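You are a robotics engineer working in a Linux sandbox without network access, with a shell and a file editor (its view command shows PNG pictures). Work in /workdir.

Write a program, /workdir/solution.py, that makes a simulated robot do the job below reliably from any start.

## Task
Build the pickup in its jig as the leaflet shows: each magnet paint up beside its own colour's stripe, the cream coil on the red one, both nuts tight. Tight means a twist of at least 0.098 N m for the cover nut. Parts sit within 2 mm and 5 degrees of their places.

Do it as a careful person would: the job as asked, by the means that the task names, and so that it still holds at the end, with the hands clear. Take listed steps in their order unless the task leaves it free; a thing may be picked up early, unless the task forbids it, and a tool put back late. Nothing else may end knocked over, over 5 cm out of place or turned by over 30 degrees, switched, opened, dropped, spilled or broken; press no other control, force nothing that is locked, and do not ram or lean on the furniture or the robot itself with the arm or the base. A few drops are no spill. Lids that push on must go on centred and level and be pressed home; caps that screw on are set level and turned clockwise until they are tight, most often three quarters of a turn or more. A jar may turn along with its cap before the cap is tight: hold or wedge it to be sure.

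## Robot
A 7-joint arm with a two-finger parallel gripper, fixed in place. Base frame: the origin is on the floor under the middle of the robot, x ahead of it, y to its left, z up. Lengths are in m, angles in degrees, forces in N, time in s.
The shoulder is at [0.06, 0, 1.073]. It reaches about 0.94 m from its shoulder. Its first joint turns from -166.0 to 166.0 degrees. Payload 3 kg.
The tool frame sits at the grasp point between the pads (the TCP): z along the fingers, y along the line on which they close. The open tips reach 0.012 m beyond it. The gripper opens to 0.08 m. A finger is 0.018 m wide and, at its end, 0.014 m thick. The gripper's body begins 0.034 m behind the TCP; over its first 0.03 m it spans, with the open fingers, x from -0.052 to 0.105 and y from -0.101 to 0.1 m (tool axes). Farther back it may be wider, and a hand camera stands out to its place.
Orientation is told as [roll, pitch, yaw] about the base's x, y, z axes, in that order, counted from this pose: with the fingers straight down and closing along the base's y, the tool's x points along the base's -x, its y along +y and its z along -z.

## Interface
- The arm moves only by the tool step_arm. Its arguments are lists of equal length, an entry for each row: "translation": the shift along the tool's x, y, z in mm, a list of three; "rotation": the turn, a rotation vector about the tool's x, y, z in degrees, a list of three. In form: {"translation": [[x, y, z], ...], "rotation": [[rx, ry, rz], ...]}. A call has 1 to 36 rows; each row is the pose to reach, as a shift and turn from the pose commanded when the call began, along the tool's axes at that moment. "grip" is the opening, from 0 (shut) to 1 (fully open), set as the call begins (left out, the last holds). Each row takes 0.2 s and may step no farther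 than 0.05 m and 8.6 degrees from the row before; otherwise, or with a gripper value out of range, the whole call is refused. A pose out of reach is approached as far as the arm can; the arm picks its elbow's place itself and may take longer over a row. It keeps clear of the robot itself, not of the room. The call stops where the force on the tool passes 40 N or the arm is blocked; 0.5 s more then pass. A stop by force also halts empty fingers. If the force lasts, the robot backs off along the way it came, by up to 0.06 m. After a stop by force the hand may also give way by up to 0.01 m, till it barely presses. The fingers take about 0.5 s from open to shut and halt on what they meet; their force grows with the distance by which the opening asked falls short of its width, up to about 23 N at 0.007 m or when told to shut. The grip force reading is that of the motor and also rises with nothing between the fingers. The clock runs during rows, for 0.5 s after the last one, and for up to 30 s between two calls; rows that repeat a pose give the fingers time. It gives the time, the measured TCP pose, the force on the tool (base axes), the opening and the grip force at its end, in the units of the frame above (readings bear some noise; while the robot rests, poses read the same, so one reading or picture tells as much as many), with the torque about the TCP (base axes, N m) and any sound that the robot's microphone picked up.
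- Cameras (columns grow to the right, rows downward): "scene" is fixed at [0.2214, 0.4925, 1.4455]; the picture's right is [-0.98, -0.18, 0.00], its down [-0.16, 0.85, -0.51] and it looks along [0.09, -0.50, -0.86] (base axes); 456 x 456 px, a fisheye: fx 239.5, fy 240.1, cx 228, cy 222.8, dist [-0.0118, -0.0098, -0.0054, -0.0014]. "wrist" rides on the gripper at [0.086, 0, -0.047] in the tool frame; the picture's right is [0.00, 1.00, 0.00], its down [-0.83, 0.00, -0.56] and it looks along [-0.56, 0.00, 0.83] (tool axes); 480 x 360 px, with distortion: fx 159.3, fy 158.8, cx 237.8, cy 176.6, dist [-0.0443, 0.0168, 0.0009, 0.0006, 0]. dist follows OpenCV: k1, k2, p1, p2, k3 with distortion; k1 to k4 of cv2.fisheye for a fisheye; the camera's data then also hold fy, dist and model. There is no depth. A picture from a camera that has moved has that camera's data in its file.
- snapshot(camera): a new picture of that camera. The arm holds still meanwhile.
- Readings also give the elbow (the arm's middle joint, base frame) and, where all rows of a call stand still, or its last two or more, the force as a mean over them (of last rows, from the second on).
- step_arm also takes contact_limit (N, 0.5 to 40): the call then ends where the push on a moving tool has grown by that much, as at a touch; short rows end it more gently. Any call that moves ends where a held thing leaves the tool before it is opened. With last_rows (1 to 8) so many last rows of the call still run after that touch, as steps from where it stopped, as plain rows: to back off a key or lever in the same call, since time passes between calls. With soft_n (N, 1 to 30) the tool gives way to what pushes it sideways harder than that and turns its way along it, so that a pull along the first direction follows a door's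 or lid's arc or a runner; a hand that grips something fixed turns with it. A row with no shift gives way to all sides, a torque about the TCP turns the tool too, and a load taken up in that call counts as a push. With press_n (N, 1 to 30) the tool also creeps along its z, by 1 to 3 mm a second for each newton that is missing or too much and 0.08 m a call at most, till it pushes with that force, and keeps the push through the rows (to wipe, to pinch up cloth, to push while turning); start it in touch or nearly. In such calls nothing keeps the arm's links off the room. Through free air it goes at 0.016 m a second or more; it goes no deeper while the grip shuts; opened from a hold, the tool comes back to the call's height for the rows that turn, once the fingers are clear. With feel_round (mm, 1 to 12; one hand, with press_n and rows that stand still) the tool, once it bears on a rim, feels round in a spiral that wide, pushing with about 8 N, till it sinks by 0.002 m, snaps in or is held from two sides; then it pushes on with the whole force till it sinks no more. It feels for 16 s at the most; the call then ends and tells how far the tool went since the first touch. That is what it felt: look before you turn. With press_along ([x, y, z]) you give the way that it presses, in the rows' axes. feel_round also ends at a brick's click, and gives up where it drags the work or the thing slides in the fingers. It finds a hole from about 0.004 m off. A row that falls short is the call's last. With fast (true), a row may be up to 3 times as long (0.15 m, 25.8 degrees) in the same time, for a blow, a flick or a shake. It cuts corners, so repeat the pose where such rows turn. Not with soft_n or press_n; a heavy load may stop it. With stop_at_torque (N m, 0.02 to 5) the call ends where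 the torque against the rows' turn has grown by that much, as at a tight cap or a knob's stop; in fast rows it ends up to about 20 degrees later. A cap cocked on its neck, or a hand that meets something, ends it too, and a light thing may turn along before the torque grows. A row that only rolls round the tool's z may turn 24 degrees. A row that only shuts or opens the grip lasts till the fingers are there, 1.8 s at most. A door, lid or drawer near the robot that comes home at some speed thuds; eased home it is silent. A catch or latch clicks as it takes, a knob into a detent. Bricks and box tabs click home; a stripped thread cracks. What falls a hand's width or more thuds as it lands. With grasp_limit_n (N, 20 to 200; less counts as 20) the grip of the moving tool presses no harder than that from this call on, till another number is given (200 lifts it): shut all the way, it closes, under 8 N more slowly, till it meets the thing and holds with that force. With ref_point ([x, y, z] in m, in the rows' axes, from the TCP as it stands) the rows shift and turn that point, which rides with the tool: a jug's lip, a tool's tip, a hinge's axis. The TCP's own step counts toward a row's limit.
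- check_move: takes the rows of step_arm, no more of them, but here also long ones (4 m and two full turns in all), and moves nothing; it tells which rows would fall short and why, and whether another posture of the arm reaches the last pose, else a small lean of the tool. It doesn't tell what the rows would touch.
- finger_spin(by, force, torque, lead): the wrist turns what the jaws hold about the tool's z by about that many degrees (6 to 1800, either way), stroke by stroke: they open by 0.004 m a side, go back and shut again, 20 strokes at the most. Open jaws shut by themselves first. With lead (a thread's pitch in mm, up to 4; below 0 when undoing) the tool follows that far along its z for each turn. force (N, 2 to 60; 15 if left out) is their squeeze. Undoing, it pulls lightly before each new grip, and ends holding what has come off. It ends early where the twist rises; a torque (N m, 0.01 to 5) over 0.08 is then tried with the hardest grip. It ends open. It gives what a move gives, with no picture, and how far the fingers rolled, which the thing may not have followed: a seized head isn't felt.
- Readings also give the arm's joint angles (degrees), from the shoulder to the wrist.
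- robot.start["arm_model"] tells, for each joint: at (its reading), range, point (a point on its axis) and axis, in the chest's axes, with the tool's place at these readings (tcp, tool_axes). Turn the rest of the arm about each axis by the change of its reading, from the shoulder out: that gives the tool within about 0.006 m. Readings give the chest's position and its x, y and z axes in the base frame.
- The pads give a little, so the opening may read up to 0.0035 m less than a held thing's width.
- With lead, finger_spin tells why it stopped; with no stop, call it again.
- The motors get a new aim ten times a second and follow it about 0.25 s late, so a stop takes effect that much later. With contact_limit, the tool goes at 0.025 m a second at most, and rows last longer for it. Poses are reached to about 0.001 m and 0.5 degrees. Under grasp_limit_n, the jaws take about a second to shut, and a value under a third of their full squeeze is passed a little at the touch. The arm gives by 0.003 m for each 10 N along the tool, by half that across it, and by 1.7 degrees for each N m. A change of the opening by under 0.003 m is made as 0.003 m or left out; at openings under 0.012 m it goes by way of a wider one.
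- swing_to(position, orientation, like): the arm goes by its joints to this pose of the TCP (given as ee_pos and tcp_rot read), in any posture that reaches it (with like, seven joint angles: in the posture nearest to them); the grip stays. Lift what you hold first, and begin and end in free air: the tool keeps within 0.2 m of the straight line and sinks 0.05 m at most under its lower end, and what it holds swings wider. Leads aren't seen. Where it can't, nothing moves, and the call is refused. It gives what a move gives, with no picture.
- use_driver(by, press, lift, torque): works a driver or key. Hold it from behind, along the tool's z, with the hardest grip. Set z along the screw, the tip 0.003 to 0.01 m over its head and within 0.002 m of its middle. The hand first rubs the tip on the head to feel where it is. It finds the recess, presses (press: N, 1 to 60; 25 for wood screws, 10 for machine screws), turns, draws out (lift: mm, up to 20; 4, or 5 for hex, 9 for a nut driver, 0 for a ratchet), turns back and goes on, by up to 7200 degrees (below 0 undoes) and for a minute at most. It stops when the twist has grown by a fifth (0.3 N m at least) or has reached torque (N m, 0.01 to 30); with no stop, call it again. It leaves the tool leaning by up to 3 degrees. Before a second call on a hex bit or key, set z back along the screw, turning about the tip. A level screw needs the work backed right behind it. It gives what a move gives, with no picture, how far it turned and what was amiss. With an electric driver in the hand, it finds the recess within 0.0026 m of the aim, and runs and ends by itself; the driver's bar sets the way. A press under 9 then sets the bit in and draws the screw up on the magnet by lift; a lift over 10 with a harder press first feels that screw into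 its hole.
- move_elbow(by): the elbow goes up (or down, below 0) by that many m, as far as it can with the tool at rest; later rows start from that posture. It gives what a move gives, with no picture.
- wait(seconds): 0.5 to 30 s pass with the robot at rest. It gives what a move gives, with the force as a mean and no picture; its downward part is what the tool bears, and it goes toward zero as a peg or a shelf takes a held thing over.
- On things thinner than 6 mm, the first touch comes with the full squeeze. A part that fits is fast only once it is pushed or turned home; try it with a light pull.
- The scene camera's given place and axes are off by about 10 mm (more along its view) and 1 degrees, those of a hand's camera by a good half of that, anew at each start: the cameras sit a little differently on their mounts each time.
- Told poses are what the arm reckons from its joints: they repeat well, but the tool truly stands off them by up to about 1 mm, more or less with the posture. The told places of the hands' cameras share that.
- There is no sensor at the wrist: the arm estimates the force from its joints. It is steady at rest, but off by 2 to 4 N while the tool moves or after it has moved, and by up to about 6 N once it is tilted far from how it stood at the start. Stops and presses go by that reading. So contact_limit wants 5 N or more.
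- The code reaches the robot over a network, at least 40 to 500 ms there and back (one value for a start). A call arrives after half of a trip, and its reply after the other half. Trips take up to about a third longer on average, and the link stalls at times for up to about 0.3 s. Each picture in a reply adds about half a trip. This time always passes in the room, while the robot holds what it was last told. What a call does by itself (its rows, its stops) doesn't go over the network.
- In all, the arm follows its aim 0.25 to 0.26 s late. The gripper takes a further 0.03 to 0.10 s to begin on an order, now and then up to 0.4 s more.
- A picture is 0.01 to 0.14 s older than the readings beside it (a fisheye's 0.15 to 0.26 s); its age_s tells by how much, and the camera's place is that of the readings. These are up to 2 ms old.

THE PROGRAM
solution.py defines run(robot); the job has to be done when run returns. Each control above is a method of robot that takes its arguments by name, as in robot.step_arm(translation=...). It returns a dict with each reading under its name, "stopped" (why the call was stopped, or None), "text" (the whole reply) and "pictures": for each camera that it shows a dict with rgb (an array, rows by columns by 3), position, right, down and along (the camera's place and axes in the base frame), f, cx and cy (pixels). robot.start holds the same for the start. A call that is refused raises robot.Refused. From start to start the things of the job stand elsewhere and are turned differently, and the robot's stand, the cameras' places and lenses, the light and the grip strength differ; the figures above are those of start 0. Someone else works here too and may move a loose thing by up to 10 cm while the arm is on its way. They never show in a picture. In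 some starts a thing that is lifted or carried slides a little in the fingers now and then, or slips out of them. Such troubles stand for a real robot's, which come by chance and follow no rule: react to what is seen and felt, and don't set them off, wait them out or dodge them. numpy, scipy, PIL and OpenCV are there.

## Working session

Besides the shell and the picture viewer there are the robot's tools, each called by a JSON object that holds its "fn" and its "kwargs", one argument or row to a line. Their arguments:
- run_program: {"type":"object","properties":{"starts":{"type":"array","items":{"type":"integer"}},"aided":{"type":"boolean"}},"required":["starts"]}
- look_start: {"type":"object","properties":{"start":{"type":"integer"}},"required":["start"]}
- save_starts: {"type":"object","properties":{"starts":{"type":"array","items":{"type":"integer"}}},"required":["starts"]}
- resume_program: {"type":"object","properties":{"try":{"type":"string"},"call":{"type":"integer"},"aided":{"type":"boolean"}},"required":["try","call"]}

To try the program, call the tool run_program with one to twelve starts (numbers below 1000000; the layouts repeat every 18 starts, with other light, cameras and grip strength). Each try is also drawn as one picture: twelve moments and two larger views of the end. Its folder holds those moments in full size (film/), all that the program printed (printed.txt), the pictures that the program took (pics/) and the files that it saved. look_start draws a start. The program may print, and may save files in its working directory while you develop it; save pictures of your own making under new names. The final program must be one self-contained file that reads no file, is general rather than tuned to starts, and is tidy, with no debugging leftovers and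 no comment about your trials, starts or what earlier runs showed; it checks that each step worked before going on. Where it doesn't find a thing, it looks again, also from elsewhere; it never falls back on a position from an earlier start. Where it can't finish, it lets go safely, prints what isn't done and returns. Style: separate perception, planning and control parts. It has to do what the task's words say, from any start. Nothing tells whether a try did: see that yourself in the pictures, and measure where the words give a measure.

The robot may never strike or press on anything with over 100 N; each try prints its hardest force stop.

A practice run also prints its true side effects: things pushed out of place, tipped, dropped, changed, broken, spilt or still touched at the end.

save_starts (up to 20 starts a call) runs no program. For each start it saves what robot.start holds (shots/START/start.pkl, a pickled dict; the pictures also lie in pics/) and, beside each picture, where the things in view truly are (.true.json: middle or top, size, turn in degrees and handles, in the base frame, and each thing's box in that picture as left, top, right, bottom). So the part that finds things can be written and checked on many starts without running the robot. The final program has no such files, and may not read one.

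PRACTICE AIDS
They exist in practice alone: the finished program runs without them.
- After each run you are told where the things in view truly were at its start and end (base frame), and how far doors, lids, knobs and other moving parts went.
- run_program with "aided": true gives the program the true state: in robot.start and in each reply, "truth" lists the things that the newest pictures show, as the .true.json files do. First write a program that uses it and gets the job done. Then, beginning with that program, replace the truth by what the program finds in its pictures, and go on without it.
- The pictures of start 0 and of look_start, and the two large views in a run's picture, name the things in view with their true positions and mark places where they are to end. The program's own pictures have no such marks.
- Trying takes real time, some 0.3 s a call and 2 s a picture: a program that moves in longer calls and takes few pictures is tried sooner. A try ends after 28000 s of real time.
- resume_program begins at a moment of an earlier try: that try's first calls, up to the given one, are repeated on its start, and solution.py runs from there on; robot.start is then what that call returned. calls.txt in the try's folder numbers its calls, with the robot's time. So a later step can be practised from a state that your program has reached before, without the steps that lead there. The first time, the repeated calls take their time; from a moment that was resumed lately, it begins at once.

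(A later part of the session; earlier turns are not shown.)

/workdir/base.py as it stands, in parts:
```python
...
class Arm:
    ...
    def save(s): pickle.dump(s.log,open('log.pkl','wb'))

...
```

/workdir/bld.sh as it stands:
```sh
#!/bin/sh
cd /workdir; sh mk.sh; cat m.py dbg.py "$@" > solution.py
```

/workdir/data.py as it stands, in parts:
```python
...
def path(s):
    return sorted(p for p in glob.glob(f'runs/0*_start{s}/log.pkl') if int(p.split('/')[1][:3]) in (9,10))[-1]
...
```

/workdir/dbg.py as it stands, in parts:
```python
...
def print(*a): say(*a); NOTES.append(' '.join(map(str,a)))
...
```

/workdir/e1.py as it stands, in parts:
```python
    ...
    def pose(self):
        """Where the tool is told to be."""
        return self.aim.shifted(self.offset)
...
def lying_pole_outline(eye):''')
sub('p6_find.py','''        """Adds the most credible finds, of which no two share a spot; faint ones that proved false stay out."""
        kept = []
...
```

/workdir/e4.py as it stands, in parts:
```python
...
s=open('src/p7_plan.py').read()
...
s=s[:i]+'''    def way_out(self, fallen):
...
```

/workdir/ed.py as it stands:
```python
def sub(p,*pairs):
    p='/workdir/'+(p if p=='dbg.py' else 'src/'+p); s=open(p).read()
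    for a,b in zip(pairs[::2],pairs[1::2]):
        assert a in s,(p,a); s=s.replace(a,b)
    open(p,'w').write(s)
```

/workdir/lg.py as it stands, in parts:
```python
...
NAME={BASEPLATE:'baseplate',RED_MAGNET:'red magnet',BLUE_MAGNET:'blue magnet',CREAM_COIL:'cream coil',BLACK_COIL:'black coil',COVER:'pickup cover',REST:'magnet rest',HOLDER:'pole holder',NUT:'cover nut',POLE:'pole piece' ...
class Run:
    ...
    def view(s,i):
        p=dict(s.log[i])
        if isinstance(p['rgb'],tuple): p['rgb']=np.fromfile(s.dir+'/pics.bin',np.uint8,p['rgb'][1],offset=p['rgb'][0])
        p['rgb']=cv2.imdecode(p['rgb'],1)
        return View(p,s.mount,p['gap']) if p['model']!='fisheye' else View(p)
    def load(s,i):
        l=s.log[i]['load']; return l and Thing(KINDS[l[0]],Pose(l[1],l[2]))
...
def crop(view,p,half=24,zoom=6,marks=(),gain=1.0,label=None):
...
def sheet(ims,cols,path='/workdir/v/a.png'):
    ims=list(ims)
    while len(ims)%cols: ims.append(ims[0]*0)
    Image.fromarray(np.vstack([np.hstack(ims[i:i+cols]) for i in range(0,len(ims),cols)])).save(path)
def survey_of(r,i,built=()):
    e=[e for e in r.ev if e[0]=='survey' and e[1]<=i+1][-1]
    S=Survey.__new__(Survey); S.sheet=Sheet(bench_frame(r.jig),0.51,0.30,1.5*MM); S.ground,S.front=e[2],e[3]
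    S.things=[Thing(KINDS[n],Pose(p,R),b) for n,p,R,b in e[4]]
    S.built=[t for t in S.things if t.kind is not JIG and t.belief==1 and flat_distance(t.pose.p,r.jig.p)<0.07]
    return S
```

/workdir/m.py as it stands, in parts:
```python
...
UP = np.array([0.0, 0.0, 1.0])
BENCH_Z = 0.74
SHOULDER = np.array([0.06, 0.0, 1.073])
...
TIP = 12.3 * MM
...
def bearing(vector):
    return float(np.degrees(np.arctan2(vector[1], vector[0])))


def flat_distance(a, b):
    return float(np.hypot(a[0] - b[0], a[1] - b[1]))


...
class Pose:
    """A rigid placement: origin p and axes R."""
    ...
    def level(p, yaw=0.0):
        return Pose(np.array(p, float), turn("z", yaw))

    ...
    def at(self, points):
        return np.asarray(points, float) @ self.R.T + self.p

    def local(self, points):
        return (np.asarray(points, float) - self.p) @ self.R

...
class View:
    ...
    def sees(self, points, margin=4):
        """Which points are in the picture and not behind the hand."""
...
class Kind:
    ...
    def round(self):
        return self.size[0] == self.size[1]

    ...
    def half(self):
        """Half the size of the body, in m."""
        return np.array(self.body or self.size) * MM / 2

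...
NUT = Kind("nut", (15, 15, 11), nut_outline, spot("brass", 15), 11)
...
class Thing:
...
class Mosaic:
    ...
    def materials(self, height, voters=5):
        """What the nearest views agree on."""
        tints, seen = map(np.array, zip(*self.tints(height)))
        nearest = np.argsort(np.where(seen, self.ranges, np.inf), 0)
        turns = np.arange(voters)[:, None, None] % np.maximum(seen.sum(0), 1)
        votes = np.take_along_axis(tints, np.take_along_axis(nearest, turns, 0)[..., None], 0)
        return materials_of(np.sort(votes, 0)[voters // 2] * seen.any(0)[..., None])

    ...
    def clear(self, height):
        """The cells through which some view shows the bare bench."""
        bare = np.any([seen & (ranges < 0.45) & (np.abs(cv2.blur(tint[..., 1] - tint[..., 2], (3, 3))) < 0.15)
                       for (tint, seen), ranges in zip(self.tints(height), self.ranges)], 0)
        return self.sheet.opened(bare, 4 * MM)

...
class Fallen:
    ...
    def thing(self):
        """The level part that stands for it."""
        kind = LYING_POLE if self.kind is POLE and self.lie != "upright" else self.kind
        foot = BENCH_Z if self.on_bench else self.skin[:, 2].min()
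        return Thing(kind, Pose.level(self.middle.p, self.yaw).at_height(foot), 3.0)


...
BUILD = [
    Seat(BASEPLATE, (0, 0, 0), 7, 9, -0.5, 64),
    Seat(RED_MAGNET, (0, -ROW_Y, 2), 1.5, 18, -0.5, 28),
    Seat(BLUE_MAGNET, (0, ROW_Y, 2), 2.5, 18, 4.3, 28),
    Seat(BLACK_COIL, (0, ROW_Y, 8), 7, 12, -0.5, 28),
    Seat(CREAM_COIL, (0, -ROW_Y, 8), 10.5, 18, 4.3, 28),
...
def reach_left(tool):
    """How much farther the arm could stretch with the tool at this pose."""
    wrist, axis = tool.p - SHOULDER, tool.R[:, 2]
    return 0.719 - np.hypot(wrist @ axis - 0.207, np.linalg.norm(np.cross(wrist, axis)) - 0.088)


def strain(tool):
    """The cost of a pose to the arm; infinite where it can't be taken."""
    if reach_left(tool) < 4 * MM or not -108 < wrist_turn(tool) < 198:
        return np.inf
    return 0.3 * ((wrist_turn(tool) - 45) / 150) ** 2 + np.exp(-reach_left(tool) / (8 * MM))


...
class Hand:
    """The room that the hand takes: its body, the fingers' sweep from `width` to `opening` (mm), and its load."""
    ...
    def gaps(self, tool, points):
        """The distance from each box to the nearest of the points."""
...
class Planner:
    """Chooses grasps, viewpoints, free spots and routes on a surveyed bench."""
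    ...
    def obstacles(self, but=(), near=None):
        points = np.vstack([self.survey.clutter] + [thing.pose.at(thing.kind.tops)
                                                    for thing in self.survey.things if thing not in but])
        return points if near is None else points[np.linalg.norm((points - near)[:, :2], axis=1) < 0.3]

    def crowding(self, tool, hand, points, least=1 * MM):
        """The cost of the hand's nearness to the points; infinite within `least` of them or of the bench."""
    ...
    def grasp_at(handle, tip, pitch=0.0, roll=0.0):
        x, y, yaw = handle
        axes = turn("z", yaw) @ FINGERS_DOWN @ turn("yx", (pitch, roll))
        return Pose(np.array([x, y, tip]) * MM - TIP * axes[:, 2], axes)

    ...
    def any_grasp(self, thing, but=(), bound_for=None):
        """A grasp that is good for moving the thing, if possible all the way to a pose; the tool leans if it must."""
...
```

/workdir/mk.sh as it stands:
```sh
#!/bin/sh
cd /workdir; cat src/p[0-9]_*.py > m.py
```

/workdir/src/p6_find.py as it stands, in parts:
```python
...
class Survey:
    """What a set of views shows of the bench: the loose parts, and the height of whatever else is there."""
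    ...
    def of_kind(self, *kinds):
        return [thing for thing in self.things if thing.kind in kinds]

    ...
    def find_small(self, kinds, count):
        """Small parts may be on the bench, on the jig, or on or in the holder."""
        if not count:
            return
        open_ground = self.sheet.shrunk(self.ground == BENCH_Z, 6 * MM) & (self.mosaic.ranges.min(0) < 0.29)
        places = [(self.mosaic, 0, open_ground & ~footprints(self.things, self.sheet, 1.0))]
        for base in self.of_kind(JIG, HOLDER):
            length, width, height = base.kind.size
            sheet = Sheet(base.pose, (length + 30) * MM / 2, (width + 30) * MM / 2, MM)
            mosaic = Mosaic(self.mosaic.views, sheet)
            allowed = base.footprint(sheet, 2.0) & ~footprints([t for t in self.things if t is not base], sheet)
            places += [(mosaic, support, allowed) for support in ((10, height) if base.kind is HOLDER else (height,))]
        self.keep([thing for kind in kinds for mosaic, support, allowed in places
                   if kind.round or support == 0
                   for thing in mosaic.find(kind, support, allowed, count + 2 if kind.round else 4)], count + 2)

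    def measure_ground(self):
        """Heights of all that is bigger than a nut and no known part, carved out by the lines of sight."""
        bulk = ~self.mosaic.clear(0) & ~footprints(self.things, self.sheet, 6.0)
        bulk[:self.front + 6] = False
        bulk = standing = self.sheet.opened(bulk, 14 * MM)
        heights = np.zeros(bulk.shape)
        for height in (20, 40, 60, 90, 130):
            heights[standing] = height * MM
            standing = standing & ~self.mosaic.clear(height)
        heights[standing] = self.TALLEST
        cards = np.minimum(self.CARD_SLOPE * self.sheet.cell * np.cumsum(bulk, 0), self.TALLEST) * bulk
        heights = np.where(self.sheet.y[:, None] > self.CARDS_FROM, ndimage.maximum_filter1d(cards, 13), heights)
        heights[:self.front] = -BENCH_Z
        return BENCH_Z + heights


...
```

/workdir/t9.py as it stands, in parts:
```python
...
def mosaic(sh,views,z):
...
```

```bash
cd /workdir && grep -n -i "nut" runs/038_start1053/trace.txt | tail -60; cat runs/038_start1053/printed.txt | tail -30
```

```text
5:[68|33]  [('cover', 132, 80, -12, 2.01), ('basep', 56, -198, -12, 1.65), ('cream', 189, -152, -12, 2.0), ('black', 198, -46, -12, 1.92), ('red m', -194, 54, 2, 1.83), ('blue ', -196, 108, 2, 1.91), ('magne', -195, 81, -12, 1.0), ('nut', 269, 158, -12, 1.98), ('nut', 263, 218, -12, 1.95), ('pole ', -165, -189, -12, 2.46), ('pole ', -199, -15, -12, 2.45), ('pole ', -85, -78, -12, 2.42), ('pole ', -243, -11, -12, 2.42), ('pole ', 33, 82, -12, 2.34), ('pole ', -279, -164, -12, 2.33), ('pole ', -350, -5, -12, 2.19), ('pole ', -53, -19, 0, 1.62), ('pole ', 33, -47, 0, 1.55), ('pole ', 47, -13, 0, 1.43)]
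99:[299|119]  [('cover', 132, 80, -12, 2.0), ('cream', 190, -152, -12, 1.99), ('black', 235, -103, -12, 1.86), ('magne', -195, 82, -12, 1.78), ('nut', 269, 158, -12, 1.96), ('nut', 263, 219, -12, 1.95), ('pole ', -30, -107, -12, 2.56), ('pole ', 105, -105, -12, 2.53), ('pole ', -165, -189, -12, 2.51), ('pole ', 30, -105, -12, 2.5), ('pole ', -199, -15, -12, 2.48), ('pole ', -85, -78, -12, 2.45), ('pole ', -243, -11, -12, 2.45), ('pole ', -279, -164, -12, 2.44), ('pole ', 33, 82, -12, 2.39), ('pole ', -350, -5, -12, 2.22)]
292:[766|283] fetch nut(-61.0, 0, 25)
293:[766|283]  visit nut[269. 158. -12.]b1.96
294:[768|284]      seen nut 1 shown 1.00 moved [ 0.  -0.5] 0.0 | true [-1.2  0.2 -0.5]  tilt 0
295:[768|284]  move_aside nut[270. 158. -12.]b1.96
296:[770|285]        seen nut 2 shown 0.90 moved [-0.2  0. ] 0.0 | true [-1.   0.2 -0.5]  tilt 0
300:[778|288]      held nut [ 1.3  1.  -0.1] tilt 1 vs 0 
302:[780|289]       held nut [ 1.   0.9 -0.4] tilt 1 vs 0 
304:[783|289]  visit nut[270.  90. -12.]b3.00
305:[785|290]      seen nut 1 shown 0.98 moved [-0.7  1.3] 0.0 | true [-0.7 -0.  -0.5]  tilt 0
306:[787|291]       seen nut 2 shown 0.92 moved [ 0.1 -0.1] 0.0 | true [-0.8  0.1 -0.5]  tilt 0
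309:[793|293] insert nut(-61.0, 0, 25)
328:[840|302] tick_off nut(-61.0, 0, 25)
329:[840|302] fetch nut(61.0, 0, 25)
330:[840|302]  visit nut[263. 219. -12.]b1.95
331:[842|303]      seen nut 1 shown 1.00 moved [-0.2 -0.2] 0.0 | true [-0.8 -0.1 -0.5]  tilt 0
332:[842|303]  move_aside nut[263. 219. -12.]b1.95
333:[844|304]        seen nut 2 shown 0.97 moved [-0.1 -0.2] 0.0 | true [-0.6  0.1 -0.5]  tilt 0
335:[848|305] Setback: the fingers shut to 0 mm on the nut
340:[898|326]    NOT FOUND nut [(-62, -1, 31, 0), (267, 242, -7, 0)]
341:[898|326] fetch nut(61.0, 0, 25)
342:[898|326] Setback: no nut is to be seen
347:[948|347]    NOT FOUND nut [(-62, -1, 31, 0), (267, 242, -7, 0)]
348:[948|347] fetch nut(61.0, 0, 25)
349:[948|347] Setback: no nut is to be seen
354:[998|368]    NOT FOUND nut [(-62, -1, 31, 0), (267, 242, -7, 0)]
355:[998|368] fetch nut(61.0, 0, 25)
356:[998|368] Setback: no nut is to be seen
361:[1048|389]    NOT FOUND nut [(-62, -1, 31, 0), (267, 242, -7, 0)]
362:[1048|389] fetch nut(61.0, 0, 25)
363:[1048|389] Setback: no nut is to be seen
368:[1098|410]    NOT FOUND nut [(-62, -1, 31, 0), (267, 242, -7, 0)]
369:[1098|410] fetch nut(61.0, 0, 25)
370:[1098|410] Setback: no nut is to be seen
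375:[1148|431]    NOT FOUND nut [(-62, -1, 31, 0), (267, 242, -7, 0)]
376:[1148|431] fetch nut(61.0, 0, 25)
377:[1148|431] Setback: no nut is to be seen
382:[1198|452]    NOT FOUND nut [(-62, -1, 31, 0), (267, 242, -7, 0)]
383:[1198|452] fetch nut(61.0, 0, 25)
384:[1198|452] Setback: no nut is to be seen
389:[1248|473]    NOT FOUND nut [(-62, -1, 31, 0), (267, 242, -7, 0)]
390:[1248|473] fetch nut(61.0, 0, 25)
391:[1248|473] Setback: no nut is to be seen
396:[1298|494]    NOT FOUND nut [(-62, -1, 31, 0), (267, 242, -7, 0)]
397:[1298|494] fetch nut(61.0, 0, 25)
398:[1298|494] Setback: no nut is to be seen
399:[1302|494] Not done: nut
["1x Setback: the black coil isn't where it was seen", '1x Setback: the fingers shut to 0 mm on the nut', '9x Setback: no nut is to be seen', '1x Not done: nut']
END todo 1 calls 1302 pics 495 t 2187.9 MB 701 cpu 253
```

```bash
cd /workdir && cat > t66.py <<'E'
from lg import *
r=Run(38,1053); S=survey_of(r,300); P=Planner(S,[])
t=Thing(NUT,Pose.level([0.7295,0.547,BENCH_Z])); S.things=S.things[:1]+[t]
B=P.bench
print('nut in bench',(B.local(t.pose.p)*1000).round(), 'bench yaw',B.yaw,'bearing',bearing(t.pose.p-SHOULDER))
pts=P.obstacles([t],t.pose.p); h=Hand(26,15)
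for handle,tip,pitch in (((0,0,45),5.5,24),((2.8,2.8,45),6.3,30),((0,0,-150),5.5,24),((0,0,-150),7.1,36),((3.5,2,-150),7.8,42)):
    tool=t.pose@P.grasp_at(handle,tip,pitch); print(handle,pitch,(h.gaps(tool,pts)*1000).round(1),round(reach_left(tool)*1000), tool.R[:,2].round(2))
g=((S.ground-BENCH_Z).clip(0,0.27)/0.27*255).astype(np.uint8)[::-1]
im=cv2.cvtColor(g,8)
q=B.local(t.pose.p); c=(int((q[0]-S.sheet.x[0])/S.sheet.cell),int(g.shape[0]-1-(q[1]-S.sheet.y[0])/S.sheet.cell)); cv2.circle(im,c,5,(255,0,0),-1)
im=cv2.resize(im,(1200,int(1200*im.shape[0]/im.shape[1])))
ims=[cv2.resize(r.view(i).rgb.astype(np.uint8)[::-1,::-1],(600,450)) for i in (303,304)]
Image.fromarray(np.vstack([np.hstack(ims),im])).save('v/a.png')
E
python3 t66.py; ls shots | head -30; python3 - <<'E'
import json,glob
for f in glob.glob('/workdir/shots/9/pics/*scene.true.json')+glob.glob('/workdir/shots/9/*scene.true.json'):
    for t in json.load(open(f)) if isinstance(json.load(open(f)),list) else json.load(open(f))['things']:
        if 'pole' not in t['name']: print(t)
E
```

```text
nut in bench [263. 218.   0.] bench yaw -44.89357859087039 bearing 39.24977194504951
(0, 0, 45) 24 [ 0.   0.   1.8 10.9 19.3  1.8 10.9  6.1] -159 [-0.29 -0.29 -0.91]
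(2.8, 2.8, 45) 30 [ 0.   0.   2.  10.2 18.   2.   8.5  1.9] -187 [-0.35 -0.35 -0.87]
(0, 0, -150) 24 [ 0.   4.   1.9 10.8 16.1  1.8 10.8 19.2] 4 [ 0.35  0.2  -0.91]
(0, 0, -150) 36 [ 0.   9.8  1.8  9.6 16.5  1.8  9.6 16.5] 24 [ 0.51  0.29 -0.81]
(3.5, 2, -150) 42 [ 0.   3.2  1.8  8.8 14.9  1.8  8.8 14.9] 26 [ 0.58  0.33 -0.74]
0
1
10
1024
1036
1052
1053
1057
1058
11
12
13
14
15
16
17
2
3
4
5
6
7
8
9
{'name': 'baseplate', 'centre': [0.288, 0.398, 0.758], 'size': [0.136, 0.053, 0.036], 'yaw': 167.0, 'tilt': 0, 'foot_top_z': [0.74, 0.776], 'box': [91, 226, 118, 239]}
{'name': 'red magnet', 'centre': [0.289, 0.754, 0.757], 'size': [0.096, 0.022, 0.006], 'yaw': -44.0, 'tilt': 0, 'foot_top_z': [0.754, 0.76]}
{'name': 'cream coil', 'centre': [0.414, 0.336, 0.747], 'size': [0.096, 0.023, 0.014], 'yaw': 79.0, 'tilt': 0, 'foot_top_z': [0.74, 0.754], 'box': [128, 227, 133, 241]}
{'name': 'blue magnet', 'centre': [0.326, 0.793, 0.757], 'size': [0.096, 0.022, 0.006], 'yaw': -44.0, 'tilt': 0, 'foot_top_z': [0.754, 0.76]}
{'name': 'black coil', 'centre': [0.495, 0.405, 0.747], 'size': [0.096, 0.023, 0.014], 'yaw': -45.0, 'tilt': 0, 'foot_top_z': [0.74, 0.754], 'box': [137, 219, 153, 227]}
{'name': 'pickup cover', 'centre': [0.538, 0.541, 0.748], 'size': [0.142, 0.058, 0.016], 'yaw': -121.0, 'tilt': 0, 'foot_top_z': [0.74, 0.756], 'box': [140, 202, 157, 216]}
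{'name': 'cover nut', 'centre': [0.69, 0.5, 0.745], 'size': [0.015, 0.015, 0.011], 'yaw': 74.0, 'tilt': 0, 'foot_top_z': [0.74, 0.751]}
{'name': 'burnt valve', 'centre': [0.622, 0.315, 0.786], 'size': [0.03, 0.03, 0.075], 'yaw': -45.0, 'tilt': 0, 'foot_top_z': [0.748, 0.824], 'box': [170, 210, 177, 224]}
{'name': 'cage nut', 'centre': [0.699, 0.216, 0.905], 'size': [0.022, 0.022, 0.011], 'yaw': -45.0, 'tilt': 0, 'foot_top_z': [0.9, 0.911]}
{'name': 'valve holder', 'centre': [0.622, 0.315, 0.75], 'size': [0.07, 0.07, 0.021], 'yaw': -41.0, 'tilt': 0, 'foot_top_z': [0.74, 0.761], 'box': [164, 220, 183, 232]}
{'name': 'rectifier valve', 'centre': [0.725, 0.19, 0.843], 'size': [0.03, 0.03, 0.085], 'yaw': -45.0, 'tilt': 0, 'foot_top_z': [0.801, 0.886], 'box': [200, 204, 208, 223]}
```

View /workdir/v/a.png

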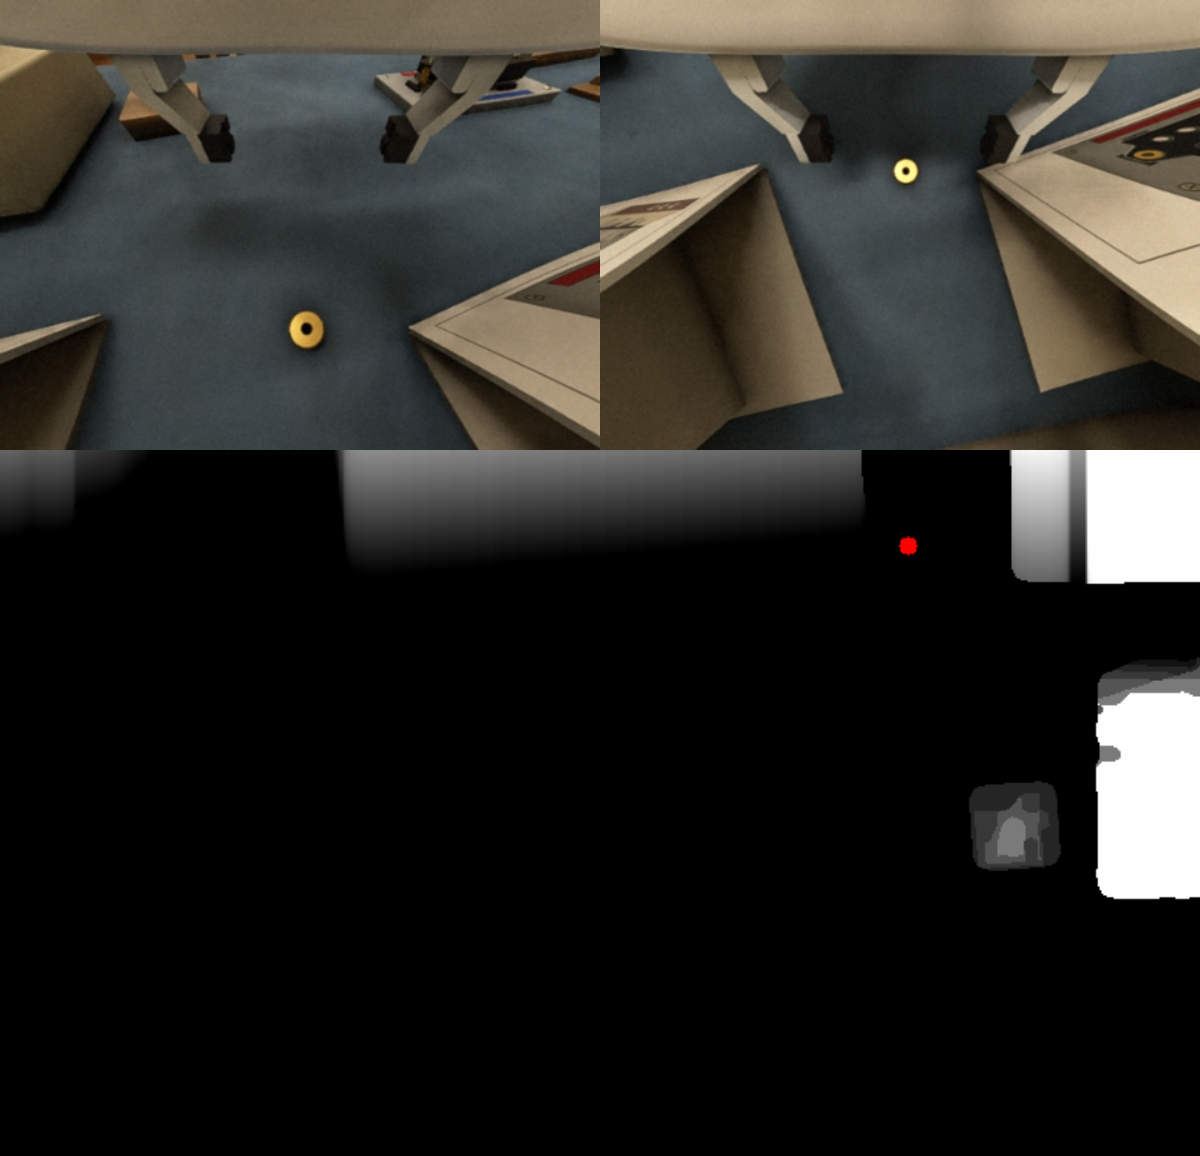

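```bash
cd /workdir && python3 - <<'E'
from ed import sub
sub('p6_find.py','''        cards = np.minimum(self.CARD_SLOPE * self.sheet.cell * np.cumsum(bulk, 0), self.TALLEST) * bulk
        heights = np.where(self.sheet.y[:, None] > self.CARDS_FROM, ndimage.maximum_filter1d(cards, 13), heights)
''','''        behind, cells = self.sheet.y[:, None] > self.CARDS_FROM, np.cumsum(bulk, 0)
        cells -= np.maximum.accumulate(cells * ~(bulk | behind), 0)
        cards = np.minimum(self.CARD_SLOPE * self.sheet.cell * cells, self.TALLEST) * bulk
        heights = np.where(behind, ndimage.maximum_filter1d(cards, 13), heights)
''')
E
sh mk.sh; cat > t66.py <<'E'
from lg import *
r=Run(38,1053)
e=[e for e in r.ev if e[0]=='survey'][0]
views=[r.view(i) for i in range(e[1]-21,e[1])]
S=Survey(views,r.jig,[],[s.kind for s in BUILD],[],None); P=Planner(S,[])
t=min(S.of_kind(NUT),key=lambda t:flat_distance(t.pose.p,np.array([0.7295,0.547,0])))
S.things=S.things[:1]+[t]
B=P.bench
def bg(thing,options,but=()):
    h=Hand(26,15); pts=P.obstacles([thing],thing.pose.p); out=[]
    for c,g in options:
        tool=thing.pose@g; s=strain(tool)
        if s<np.inf: out.append((c+s,c,s,P.crowding(tool,h,pts),(g.at([0,0,TIP])*1000).round(1),round(g.tilt),round(tool.yaw),round((TIP-g.local(2*NUT.half[2]*UP)[2])*1000,1),round(1000*reach_left(tool))))
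    out.sort(key=lambda o:o[0]+o[3])
    for o in out[:12]: print(*[round(x,2) if isinstance(x,float) else x for x in o])
P.best_grasp=bg; P.any_grasp(t)
g=((S.ground-BENCH_Z).clip(0,0.27)/0.27*255).astype(np.uint8)[::-1]
Image.fromarray(g).save('v/a.png')
E
python3 t66.py
```

```text
3.81 3.18 0.63 0.19 [0.  0.  5.5] 24 30 5.1 4
4.06 3.62 0.44 0.21 [1.  3.9 6.3] 30 -150 6.1 12
3.98 3.18 0.8 0.43 [0.  0.  5.5] 24 -150 5.1 4
4.32 3.97 0.35 0.14 [0.  0.  6.3] 30 -150 4.1 16
4.44 4.15 0.29 0.04 [1.  3.9 7.1] 36 -150 5.5 20
4.63 4.23 0.4 0.08 [-1.  -3.9  5.5] 24 30 3.4 8
4.49 4.15 0.34 0.28 [0.  4.  7.1] 36 -135 5.5 21
4.94 4.69 0.25 0.01 [1.  3.9 7.8] 42 -150 5.0 26
4.36 3.97 0.4 0.65 [0.  0.  6.3] 30 -135 4.1 16
4.99 4.69 0.3 0.06 [0.  4.  7.8] 42 -135 5.0 26
4.8 4.23 0.57 0.33 [-1.  -3.9  5.5] 24 -150 3.4 8
5.19 4.93 0.26 0.02 [0.  0.  7.1] 36 -150 3.2 24
```

```bash
cd /workdir && sed -n 335,348p runs/038_start1053/trace.txt | cut -c1-250; cat > t67.py <<'E'
from lg import *
r=Run(38,1053)
e=[e for e in r.ev if e[0]=='survey'][2]
views=[r.view(i) for i in range(e[1]-21,e[1])]
S0=survey_of(r,e[1])
S=Survey(views,r.jig,S0.built,[NUT],[],None)
print([(t.kind.name,(r.jig.local(t.pose.p)*1000).round(),t.belief) for t in S.loose])
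p=r.jig.at([0.267,0.242,-0.007])
ims=[crop(v,p,24,4,label=i) for i,v in enumerate(views) if v.sees(p)]
sheet(ims,6)
B=S.sheet.frame; q=B.local(p); ix=np.abs(S.sheet.x-q[0]).argmin(); iy=np.abs(S.sheet.y-q[1]).argmin()
print(S.ground[iy-8:iy+9:2,ix-8:ix+9:2], S.mosaic.ranges.min(0)[iy,ix], S.mosaic.materials(11)['brass'][iy-6:iy+7,ix-6:ix+7].round(1), S.mosaic.clear(11)[iy,ix])
E
python3 t67.py
```

```text
[848|305] Setback: the fingers shut to 0 mm on the nut
[848|305] recover
[851|305]  look_over_bench
[851|305]   straighten_arm
[898|326]  [('magne', -195, 82, -12, 1.78)]
[898|326]    NOT FOUND nut [(-62, -1, 31, 0), (267, 242, -7, 0)]
[898|326] fetch nut(61.0, 0, 25)
[898|326] Setback: no nut is to be seen
[898|326] recover
[901|326]  look_over_bench
[901|326]   straighten_arm
[948|347]  [('magne', -195, 82, -12, 1.78)]
[948|347]    NOT FOUND nut [(-62, -1, 31, 0), (267, 242, -7, 0)]
[948|347] fetch nut(61.0, 0, 25)
[('magnet rest', array([-195.,   82.,  -12.]), 1.781459230292491)]
[[0.74 0.74 0.74 0.74 0.74 0.74 0.74 0.74 0.74]
 [0.74 0.74 0.74 0.74 0.74 0.74 0.74 0.74 0.74]
 [0.74 0.74 0.74 0.74 0.74 0.74 0.74 0.74 0.74]
 [0.74 0.74 0.74 0.74 0.74 0.74 0.74 0.74 0.74]
 [0.74 0.74 0.74 0.74 0.74 0.74 0.74 0.74 0.74]
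 [0.74 0.74 0.74 0.74 0.74 0.74 0.74 0.74 0.74]
 [0.74 0.74 0.74 0.74 0.74 0.74 0.74 0.74 0.74]
 [0.74 0.74 0.74 0.74 0.74 0.74 0.74 0.74 0.74]
 [0.74 0.74 0.74 0.74 0.74 0.74 0.74 0.74 0.74]] 0.30086336 [[0.  0.  0.  1.  1.  0.5 0.5 0.2 0.4 0.6 0.  0.  0. ]
 [0.  0.  0.  1.  1.  1.  1.  0.8 1.  0.9 0.3 0.  0. ]
 [0.  0.  0.1 0.8 1.  0.9 1.  0.7 0.6 0.4 0.2 0.  0. ]
 [0.  0.  0.1 0.6 0.8 0.7 1.  0.8 0.5 0.2 0.  0.  0. ]
 [0.  0.  0.  0.4 0.8 1.  1.  1.  0.8 0.5 0.3 0.  0. ]
 [0.  0.  0.  0.4 1.  1.  1.  1.  1.  0.6 0.1 0.  0. ]
 [0.  0.  0.  0.6 1.  1.  1.  1.  1.  0.8 0.2 0.  0. ]
 [0.  0.  0.  0.6 1.  1.  1.  1.  1.  0.8 0.  0.  0. ]
 [0.  0.  0.  0.3 1.  1.  1.  1.  1.  0.6 0.  0.  0. ]
 [0.  0.  0.  0.  0.6 1.  1.  1.  0.9 0.4 0.  0.  0. ]
 [0.  0.  0.  0.  0.  0.4 0.5 0.5 0.5 0.1 0.  0.  0. ]
 [0.  0.  0.  0.  0.  0.  0.  0.  0.  0.  0.  0.  0. ]
 [0.  0.  0.  0.  0.  0.  0.  0.  0.  0.  0.  0.  0. ]] False
```

View /workdir/v/a.png

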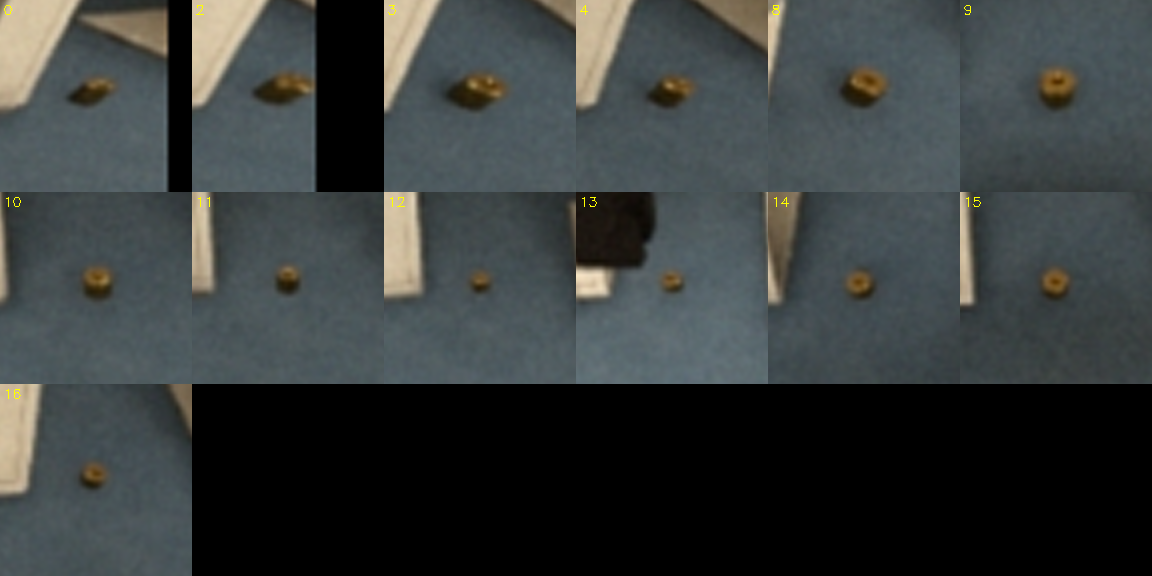

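```bash
cd /workdir && python3 - <<'E'
from ed import sub
sub('p6_find.py','(self.mosaic.ranges.min(0) < 0.29)','(self.mosaic.ranges.min(0) < 0.34)')
E
sh mk.sh; ls runs | tail -50 | tr '\n' ' '; cat > t68.py <<'E'
from lg import *
import os
for d in sorted(glob.glob('/workdir/runs/03[2-9]_start*'))[int(sys.argv[1])::2]:
    if not os.path.exists(d+'/log.pkl'): continue
    try: r=Run(d)
    except Exception as x: print(d,x); continue
    es=[e for e in r.ev if e[0]=='survey']
    if not es or es[0][1]<30: continue
    e=es[0]
    views=[r.view(i) for i in range(e[1]-21,e[1])]
    tr=[t for i in range(e[1]-21,e[1]) for t in r.log[i]['truth'] or []]
    S=Survey(views,r.jig,[],[s.kind for s in BUILD],[],None)
    out=[]
    for t in S.loose:
        c=[np.linalg.norm((np.array(u['centre'])-t.pose.p)[:2]) for u in tr if u['name']==NAME[t.kind]]
        q=S.sheet.frame.local(t.pose.p); ix=np.abs(S.sheet.x-q[0]).argmin(); iy=np.abs(S.sheet.y-q[1]).argmin(); rg=S.mosaic.ranges.min(0)[iy,ix]
        if not c or min(c)>0.006 or rg>0.265: out.append((t.kind.name,*(q[:2]*1000).round(),round(t.belief,2),round(float(rg),3),'FALSE' if not c or min(c)>0.006 else ''))
    print(d[-13:],len(S.loose),out,flush=True)
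E
(timeout 550 python3 t68.py 0 > o0.txt &  timeout 550 python3 t68.py 1 > o1.txt; wait); cat o0.txt o1.txt | sed 's/np.float64//g'
```

```text
025_start2 025_start3 025_start4 025_start5 025_start6 025_start9 026_start108 026_start4 027_start108 027_start109 027_start110 027_start111 027_start113 027_start114 027_start116 027_start117 028_start1015 028_start1018 028_start1019 028_start1020 028_start1021 028_start1022 029_start114 030_start1020 031_start1023 031_start1024 031_start1025 031_start1027 031_start1033 031_start1036 032_start1025 033_start1025 034_start1025 035_start1044 035_start1046 035_start1047 035_start1049 035_start1050 035_start1052 036_start1049 037_start1049 038_start1048 038_start1053 038_start1055 038_start1056 038_start1057 038_start1058 039_start1058 040_start1058 042_start1058 032_start1025 2 []
034_start1025 2 []
035_start1046 19 []
035_start1049 19 []
035_start1052 19 []
038_start1053 19 [('nut', (263.0), (218.0), 1.95, 0.285, '')]
038_start1056 20 [('pole piece', (-243.0), (-196.0), 1.11, 0.22, 'FALSE')]
038_start1058 19 [('red magnet', (-237.0), (40.0), 1.85, 0.273, ''), ('blue magnet', (-211.0), (87.0), 1.83, 0.278, ''), ('magnet rest', (-224.0), (63.0), 1.0, 0.274, ''), ('pole piece', (-328.0), (-6.0), 2.17, 0.286, '')]
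033_start1025 2 []
035_start1044 19 [('pole piece', (-272.0), (158.0), 2.04, 0.267, '')]
035_start1047 19 [('red magnet', (-260.0), (13.0), 1.88, 0.268, ''), ('blue magnet', (-250.0), (66.0), 1.86, 0.279, ''), ('magnet rest', (-255.0), (40.0), 1.0, 0.274, '')]
035_start1050 19 []
038_start1048 19 []
038_start1055 19 [('pole piece', (-272.0), (153.0), 1.94, 0.281, '')]
038_start1057 20 [('pole piece', (-278.0), (-102.0), 1.12, 0.204, 'FALSE')]
```

```bash
cd /workdir && sh bld.sh && python3 -c "import solution"
```

```text
(no output)
```

{"fn": "run_program", "kwargs": {
  "starts": [1053,1058,1063,1069,1072,1077],
  "aided": true
}}

```text
start 1053: the program ran to its end; ended at 1828 s after 957 calls; force stops 0; side effects: none; picture: runs/043_start1053/film.png
truly, at the start (base frame, m): baseplate middle [0.288, 0.398, 0.758], turned 167.0 degrees; red magnet middle [0.289, 0.754, 0.757], turned -44.0 degrees; cream coil middle [0.414, 0.336, 0.747], turned 79.0 degrees; blue magnet middle [0.326, 0.793, 0.757], turned -44.0 degrees; black coil middle [0.495, 0.405, 0.747], turned -45.0 degrees; pole piece middle [0.471, 0.613, 0.75], turned 130.0 degrees; pole piece middle [0.412, 0.535, 0.762], turned 29.0 degrees; pole piece middle [0.378, 0.521, 0.762], turned 88.0 degrees; pole piece middle [0.337, 0.602, 0.762], turned -105.0 degrees; pole piece middle [0.273, 0.583, 0.75], turned 24.0 degrees; pickup cover middle [0.538, 0.541, 0.748], turned -121.0 degrees; cover nut middle [0.69, 0.5, 0.745], turned 74.0 degrees; cover nut middle [0.729, 0.547, 0.745], turned 107.0 degrees; burnt valve middle [0.622, 0.315, 0.786], turned -45.0 degrees; cage nut middle [0.699, 0.216, 0.905], turned -45.0 degrees; valve holder middle [0.622, 0.315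, 0.75], turned -41.0 degrees
truly, at the end (base frame, m): pickup cover middle [0.387, 0.579, 0.769], turned -45.0 degrees; cover nut middle [0.344, 0.621, 0.783], turned -125.0 degrees; cover nut middle [0.43, 0.535, 0.783], turned 89.0 degrees; pickup leaflet middle [0.604, 0.797, 0.873], turned -40.0 degrees; magnet rest middle [0.307, 0.774, 0.747], turned -44.0 degrees; pole holder middle [0.183, 0.663, 0.748], turned -45.0 degrees; burnt valve middle [0.622, 0.315, 0.786], turned -45.0 degrees; valve holder middle [0.622, 0.315, 0.75], turned -41.0 degrees
['1x SLIP pole piece step 5', '1x Setback: the pole piece has slipped from the fingers', '1x The pickup is built.']
END todo 0 calls 957 pics 338 t 1827.9 MB 569 cpu 75

start 1058: the program ran to its end; ended at 1711 s after 1021 calls; force stops 0; side effects: none; picture: runs/043_start1058/film.png
truly, at the start (base frame, m): baseplate middle [0.502, 0.455, 0.758], turned -94.0 degrees; red magnet middle [0.723, 0.522, 0.757], turned -117.0 degrees; cream coil middle [0.53, 0.148, 0.747], turned -150.0 degrees; blue magnet middle [0.771, 0.497, 0.757], turned -117.0 degrees; black coil middle [0.615, 0.135, 0.747], turned -76.0 degrees; pole piece middle [0.552, 0.235, 0.75], turned 94.0 degrees; pole piece middle [0.647, 0.542, 0.75], turned 50.0 degrees; pole piece middle [0.678, 0.613, 0.75], turned -118.0 degrees; pole piece middle [0.502, 0.56, 0.75], turned -70.0 degrees; pole piece middle [0.528, 0.265, 0.75], turned -98.0 degrees; pole piece middle [0.597, 0.363, 0.75], turned -17.0 degrees; pickup cover middle [0.708, 0.07, 0.748], turned -97.0 degrees
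truly, at the end (base frame, m): baseplate middle [0.683, 0.285, 0.77], turned -90.0 degrees; pickup cover middle [0.683, 0.284, 0.769], turned 90.0 degrees; cover nut middle [0.683, 0.346, 0.783], turned 147.0 degrees; cover nut middle [0.683, 0.224, 0.783], turned 164.0 degrees; pickup leaflet middle [0.95, 0.277, 0.873], turned -89.0 degrees; magnet rest middle [0.747, 0.51, 0.747], turned -117.0 degrees; pole holder middle [0.598, 0.49, 0.748], turned -90.0 degrees; burnt valve middle [0.663, -0.067, 0.786], turned -90.0 degrees; valve holder middle [0.663, -0.067, 0.75], turned -86.0 degrees
['1x SLIP pole piece step 0', '2x Setback: the pole piece has slipped from the fingers', '1x SLIP pole piece step 11', '1x The pickup is built.']
END todo 0 calls 1021 pics 368 t 1710.8 MB 667 cpu 90

start 1063: the program ran to its end; ended at 1825 s after 1095 calls; force stops 0; side effects: none; picture: runs/043_start1063/film.png
truly, at the start (base frame, m): baseplate middle [0.262, 0.376, 0.758], turned -153.0 degrees; red magnet middle [0.202, 0.631, 0.757], turned -42.0 degrees; cream coil middle [0.36, 0.245, 0.747], turned 34.0 degrees; blue magnet middle [0.238, 0.672, 0.757], turned -42.0 degrees; black coil middle [0.523, 0.336, 0.747], turned -173.0 degrees; pole piece middle [0.385, 0.626, 0.75], turned -118.0 degrees; pole piece middle [0.292, 0.581, 0.75], turned 114.0 degrees; pole piece middle [0.129, 0.772, 0.75], turned 140.0 degrees; pole piece middle [0.017, 0.636, 0.75], turned 35.0 degrees; pole piece middle [0.369, 0.566, 0.75], turned -177.0 degrees; pole piece middle [0.326, 0.508, 0.762], turned 40.0 degrees; pole piece middle [0.139, 0.626, 0.75], turned 107.0 degrees; pole piece middle [0.384, 0.561, 0.745], turned 139.0 degrees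; pickup cover middle [0.458, 0.498, 0.748], turned 129.0 degrees; cover nut middle [0.467, 0.399, 0.745], turned 127.0 degrees; cover nut middle [0.677, 0.363, 0.745], turned 78.0 degrees
truly, at the end (base frame, m): pickup cover middle [0.352, 0.472, 0.769], turned 135.0 degrees; cover nut middle [0.309, 0.515, 0.783], turned 100.0 degrees; cover nut middle [0.396, 0.43, 0.783], turned 76.0 degrees; pickup leaflet middle [0.502, 0.726, 0.873], turned -53.0 degrees; magnet rest middle [0.22, 0.651, 0.747], turned -42.0 degrees; pole holder middle [0.147, 0.557, 0.748], turned -45.0 degrees; burnt valve middle [0.587, 0.209, 0.786], turned -45.0 degrees; valve holder middle [0.587, 0.209, 0.75], turned -41.0 degrees
['1x SLIP pole piece step 5', '1x Setback: the pole piece has slipped from the fingers', '1x SLIP nut step 17', '1x Setback: the nut has slipped from the fingers', '1x Setback: the nut stops short of its seat', '1x The pickup is built.']
END todo 0 calls 1095 pics 397 t 1824.5 MB 664 cpu 93

start 1069: the program ran to its end; ended at 1946 s after 915 calls; force stops 0; side effects: none; picture: runs/043_start1069/film.png
truly, at the start (base frame, m): baseplate middle [0.231, 0.439, 0.758], turned 56.0 degrees; red magnet middle [0.207, 0.725, 0.757], turned -68.0 degrees; cream coil middle [0.503, 0.233, 0.747], turned 100.0 degrees; blue magnet middle [0.257, 0.746, 0.757], turned -68.0 degrees; black coil middle [0.333, 0.378, 0.747], turned -21.0 degrees; pole piece middle [0.073, 0.72, 0.75], turned -104.0 degrees; pole piece middle [0.185, 0.825, 0.75], turned 97.0 degrees; pole piece middle [0.239, 0.352, 0.75], turned -28.0 degrees; pole piece middle [0.332, 0.544, 0.762], turned -40.0 degrees; pole piece middle [0.018, 0.64,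 0.75], turned 105.0 degrees; pickup cover middle [0.524, 0.421, 0.748], turned -64.0 degrees; pole holder middle [0.147, 0.628, 0.748], turned -45.0 degrees
truly, at the end (base frame, m): baseplate middle [0.352, 0.544, 0.77], turned 135.0 degrees; pickup cover middle [0.352, 0.544, 0.769], turned -45.0 degrees; cover nut middle [0.309, 0.587, 0.783], turned -19.0 degrees; cover nut middle [0.395, 0.5, 0.783], turned -75.0 degrees; pickup leaflet middle [0.489, 0.827, 0.873], turned -34.0 degrees; magnet rest middle [0.232, 0.735, 0.747], turned -68.0 degrees; pole holder middle [0.147, 0.628, 0.748], turned -45.0 degrees; burnt valve middle [0.587, 0.28, 0.786], turned -45.0 degrees; valve holder middle [0.587, 0.28, 0.75], turned -41.0 degrees
['1x The pickup is built.']
END todo 0 calls 915 pics 309 t 1945.8 MB 415 cpu 67

start 1072: the program ran to its end; ended at 1635 s after 811 calls; force stops 1, the hardest at 40 N; side effects: none; picture: runs/043_start1072/film.png
truly, at the start (base frame, m): baseplate middle [0.424, 0.319, 0.758], turned -12.0 degrees; red magnet middle [0.665, 0.491, 0.757], turned -74.0 degrees; cream coil middle [0.426, 0.212, 0.747], turned 145.0 degrees; blue magnet middle [0.717, 0.506, 0.757], turned -74.0 degrees; black coil middle [0.555, 0.051, 0.747], turned -95.0 degrees; pole piece middle [0.634, 0.276, 0.762], turned -16.0 degrees; pole piece middle [0.732, 0.185, 0.75], turned 59.0 degrees; pole piece middle [0.737, 0.251, 0.75], turned -131.0 degrees; pole piece middle [0.663, 0.261, 0.75], turned -49.0 degrees; pole piece middle [0.521, 0.278, 0.75], turned 17.0 degrees; pole piece middle [0.514, 0.391, 0.75], turned 134.0 degrees; pole piece middle [0.521, 0.313, 0.75], turned 52.0 degrees; pickup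 cover middle [0.642, 0.116, 0.748], turned 91.0 degrees; cover nut middle [0.715, 0.107, 0.745], turned -22.0 degrees; cover nut middle [0.752, -0.002, 0.745], turned -115.0 degrees; cage nut middle [0.547, -0.191, 0.905], turned -90.0 degrees
truly, at the end (base frame, m): pickup cover middle [0.583, 0.285, 0.769], turned 90.0 degrees; cover nut middle [0.583, 0.224, 0.783], turned 3.0 degrees; cover nut middle [0.583, 0.346, 0.783], turned -50.0 degrees; pickup leaflet middle [0.902, 0.295, 0.873], turned -98.0 degrees; magnet rest middle [0.691, 0.499, 0.747], turned -74.0 degrees; burnt valve middle [0.563, -0.067, 0.786], turned -90.0 degrees; pole holder middle [0.508, 0.522, 0.748], turned -91.0 degrees; valve holder middle [0.563, -0.067, 0.75], turned -86.0 degrees
["1x Setback: the pole piece isn't where it was seen", '1x The pickup is built.']
END todo 0 calls 811 pics 278 t 1634.4 MB 440 cpu 53

start 1077: the program ran to its end; ended at 1529 s after 849 calls; force stops 0; side effects: none; picture: runs/043_start1077/film.png
truly, at the start (base frame, m): baseplate middle [0.384, 0.325, 0.758], turned 139.0 degrees; red magnet middle [0.431, 0.583, 0.757], turned -48.0 degrees; cream coil middle [0.584, 0.176, 0.747], turned 8.0 degrees; blue magnet middle [0.471, 0.619, 0.757], turned -48.0 degrees; black coil middle [0.515, 0.27, 0.747], turned -11.0 degrees; pole piece middle [0.488, 0.354, 0.762], turned -154.0 degrees; pole piece middle [0.392, 0.398, 0.75], turned 35.0 degrees; pole piece middle [0.496, 0.427, 0.762], turned -80.0 degrees; pickup cover middle [0.655, 0.271, 0.748], turned -48.0 degrees; cover nut middle [0.704, 0.43, 0.745], turned -105.0 degrees; cover nut middle [0.741, 0.351, 0.745], turned -27.0 degrees; cage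 nut middle [0.805, 0.04, 0.905], turned -45.0 degrees; burnt valve middle [0.728, 0.139, 0.786], turned -45.0 degrees; rectifier valve middle [0.832, 0.013, 0.843], turned -45.0 degrees; valve holder middle [0.728, 0.139, 0.75], turned -41.0 degrees; valve cage middle [0.871, -0.027, 0.864], turned -45.0 degrees
truly, at the end (base frame, m): pickup cover middle [0.494, 0.402, 0.769], turned -45.0 degrees; cover nut middle [0.537, 0.359, 0.783], turned -45.0 degrees; cover nut middle [0.451, 0.445, 0.783], turned 16.0 degrees; pickup leaflet middle [0.652, 0.691, 0.873], turned -51.0 degrees; magnet rest middle [0.451, 0.601, 0.747], turned -48.0 degrees; pole holder middle [0.288, 0.486, 0.748], turned -45.0 degrees; burnt valve middle [0.728, 0.139, 0.786], turned -45.0 degrees; valve holder middle [0.728, 0.139, 0.75], turned -41.0 degrees
['1x The pickup is built.']
END todo 0 calls 849 pics 286 t 1529.2 MB 434 cpu 54
```

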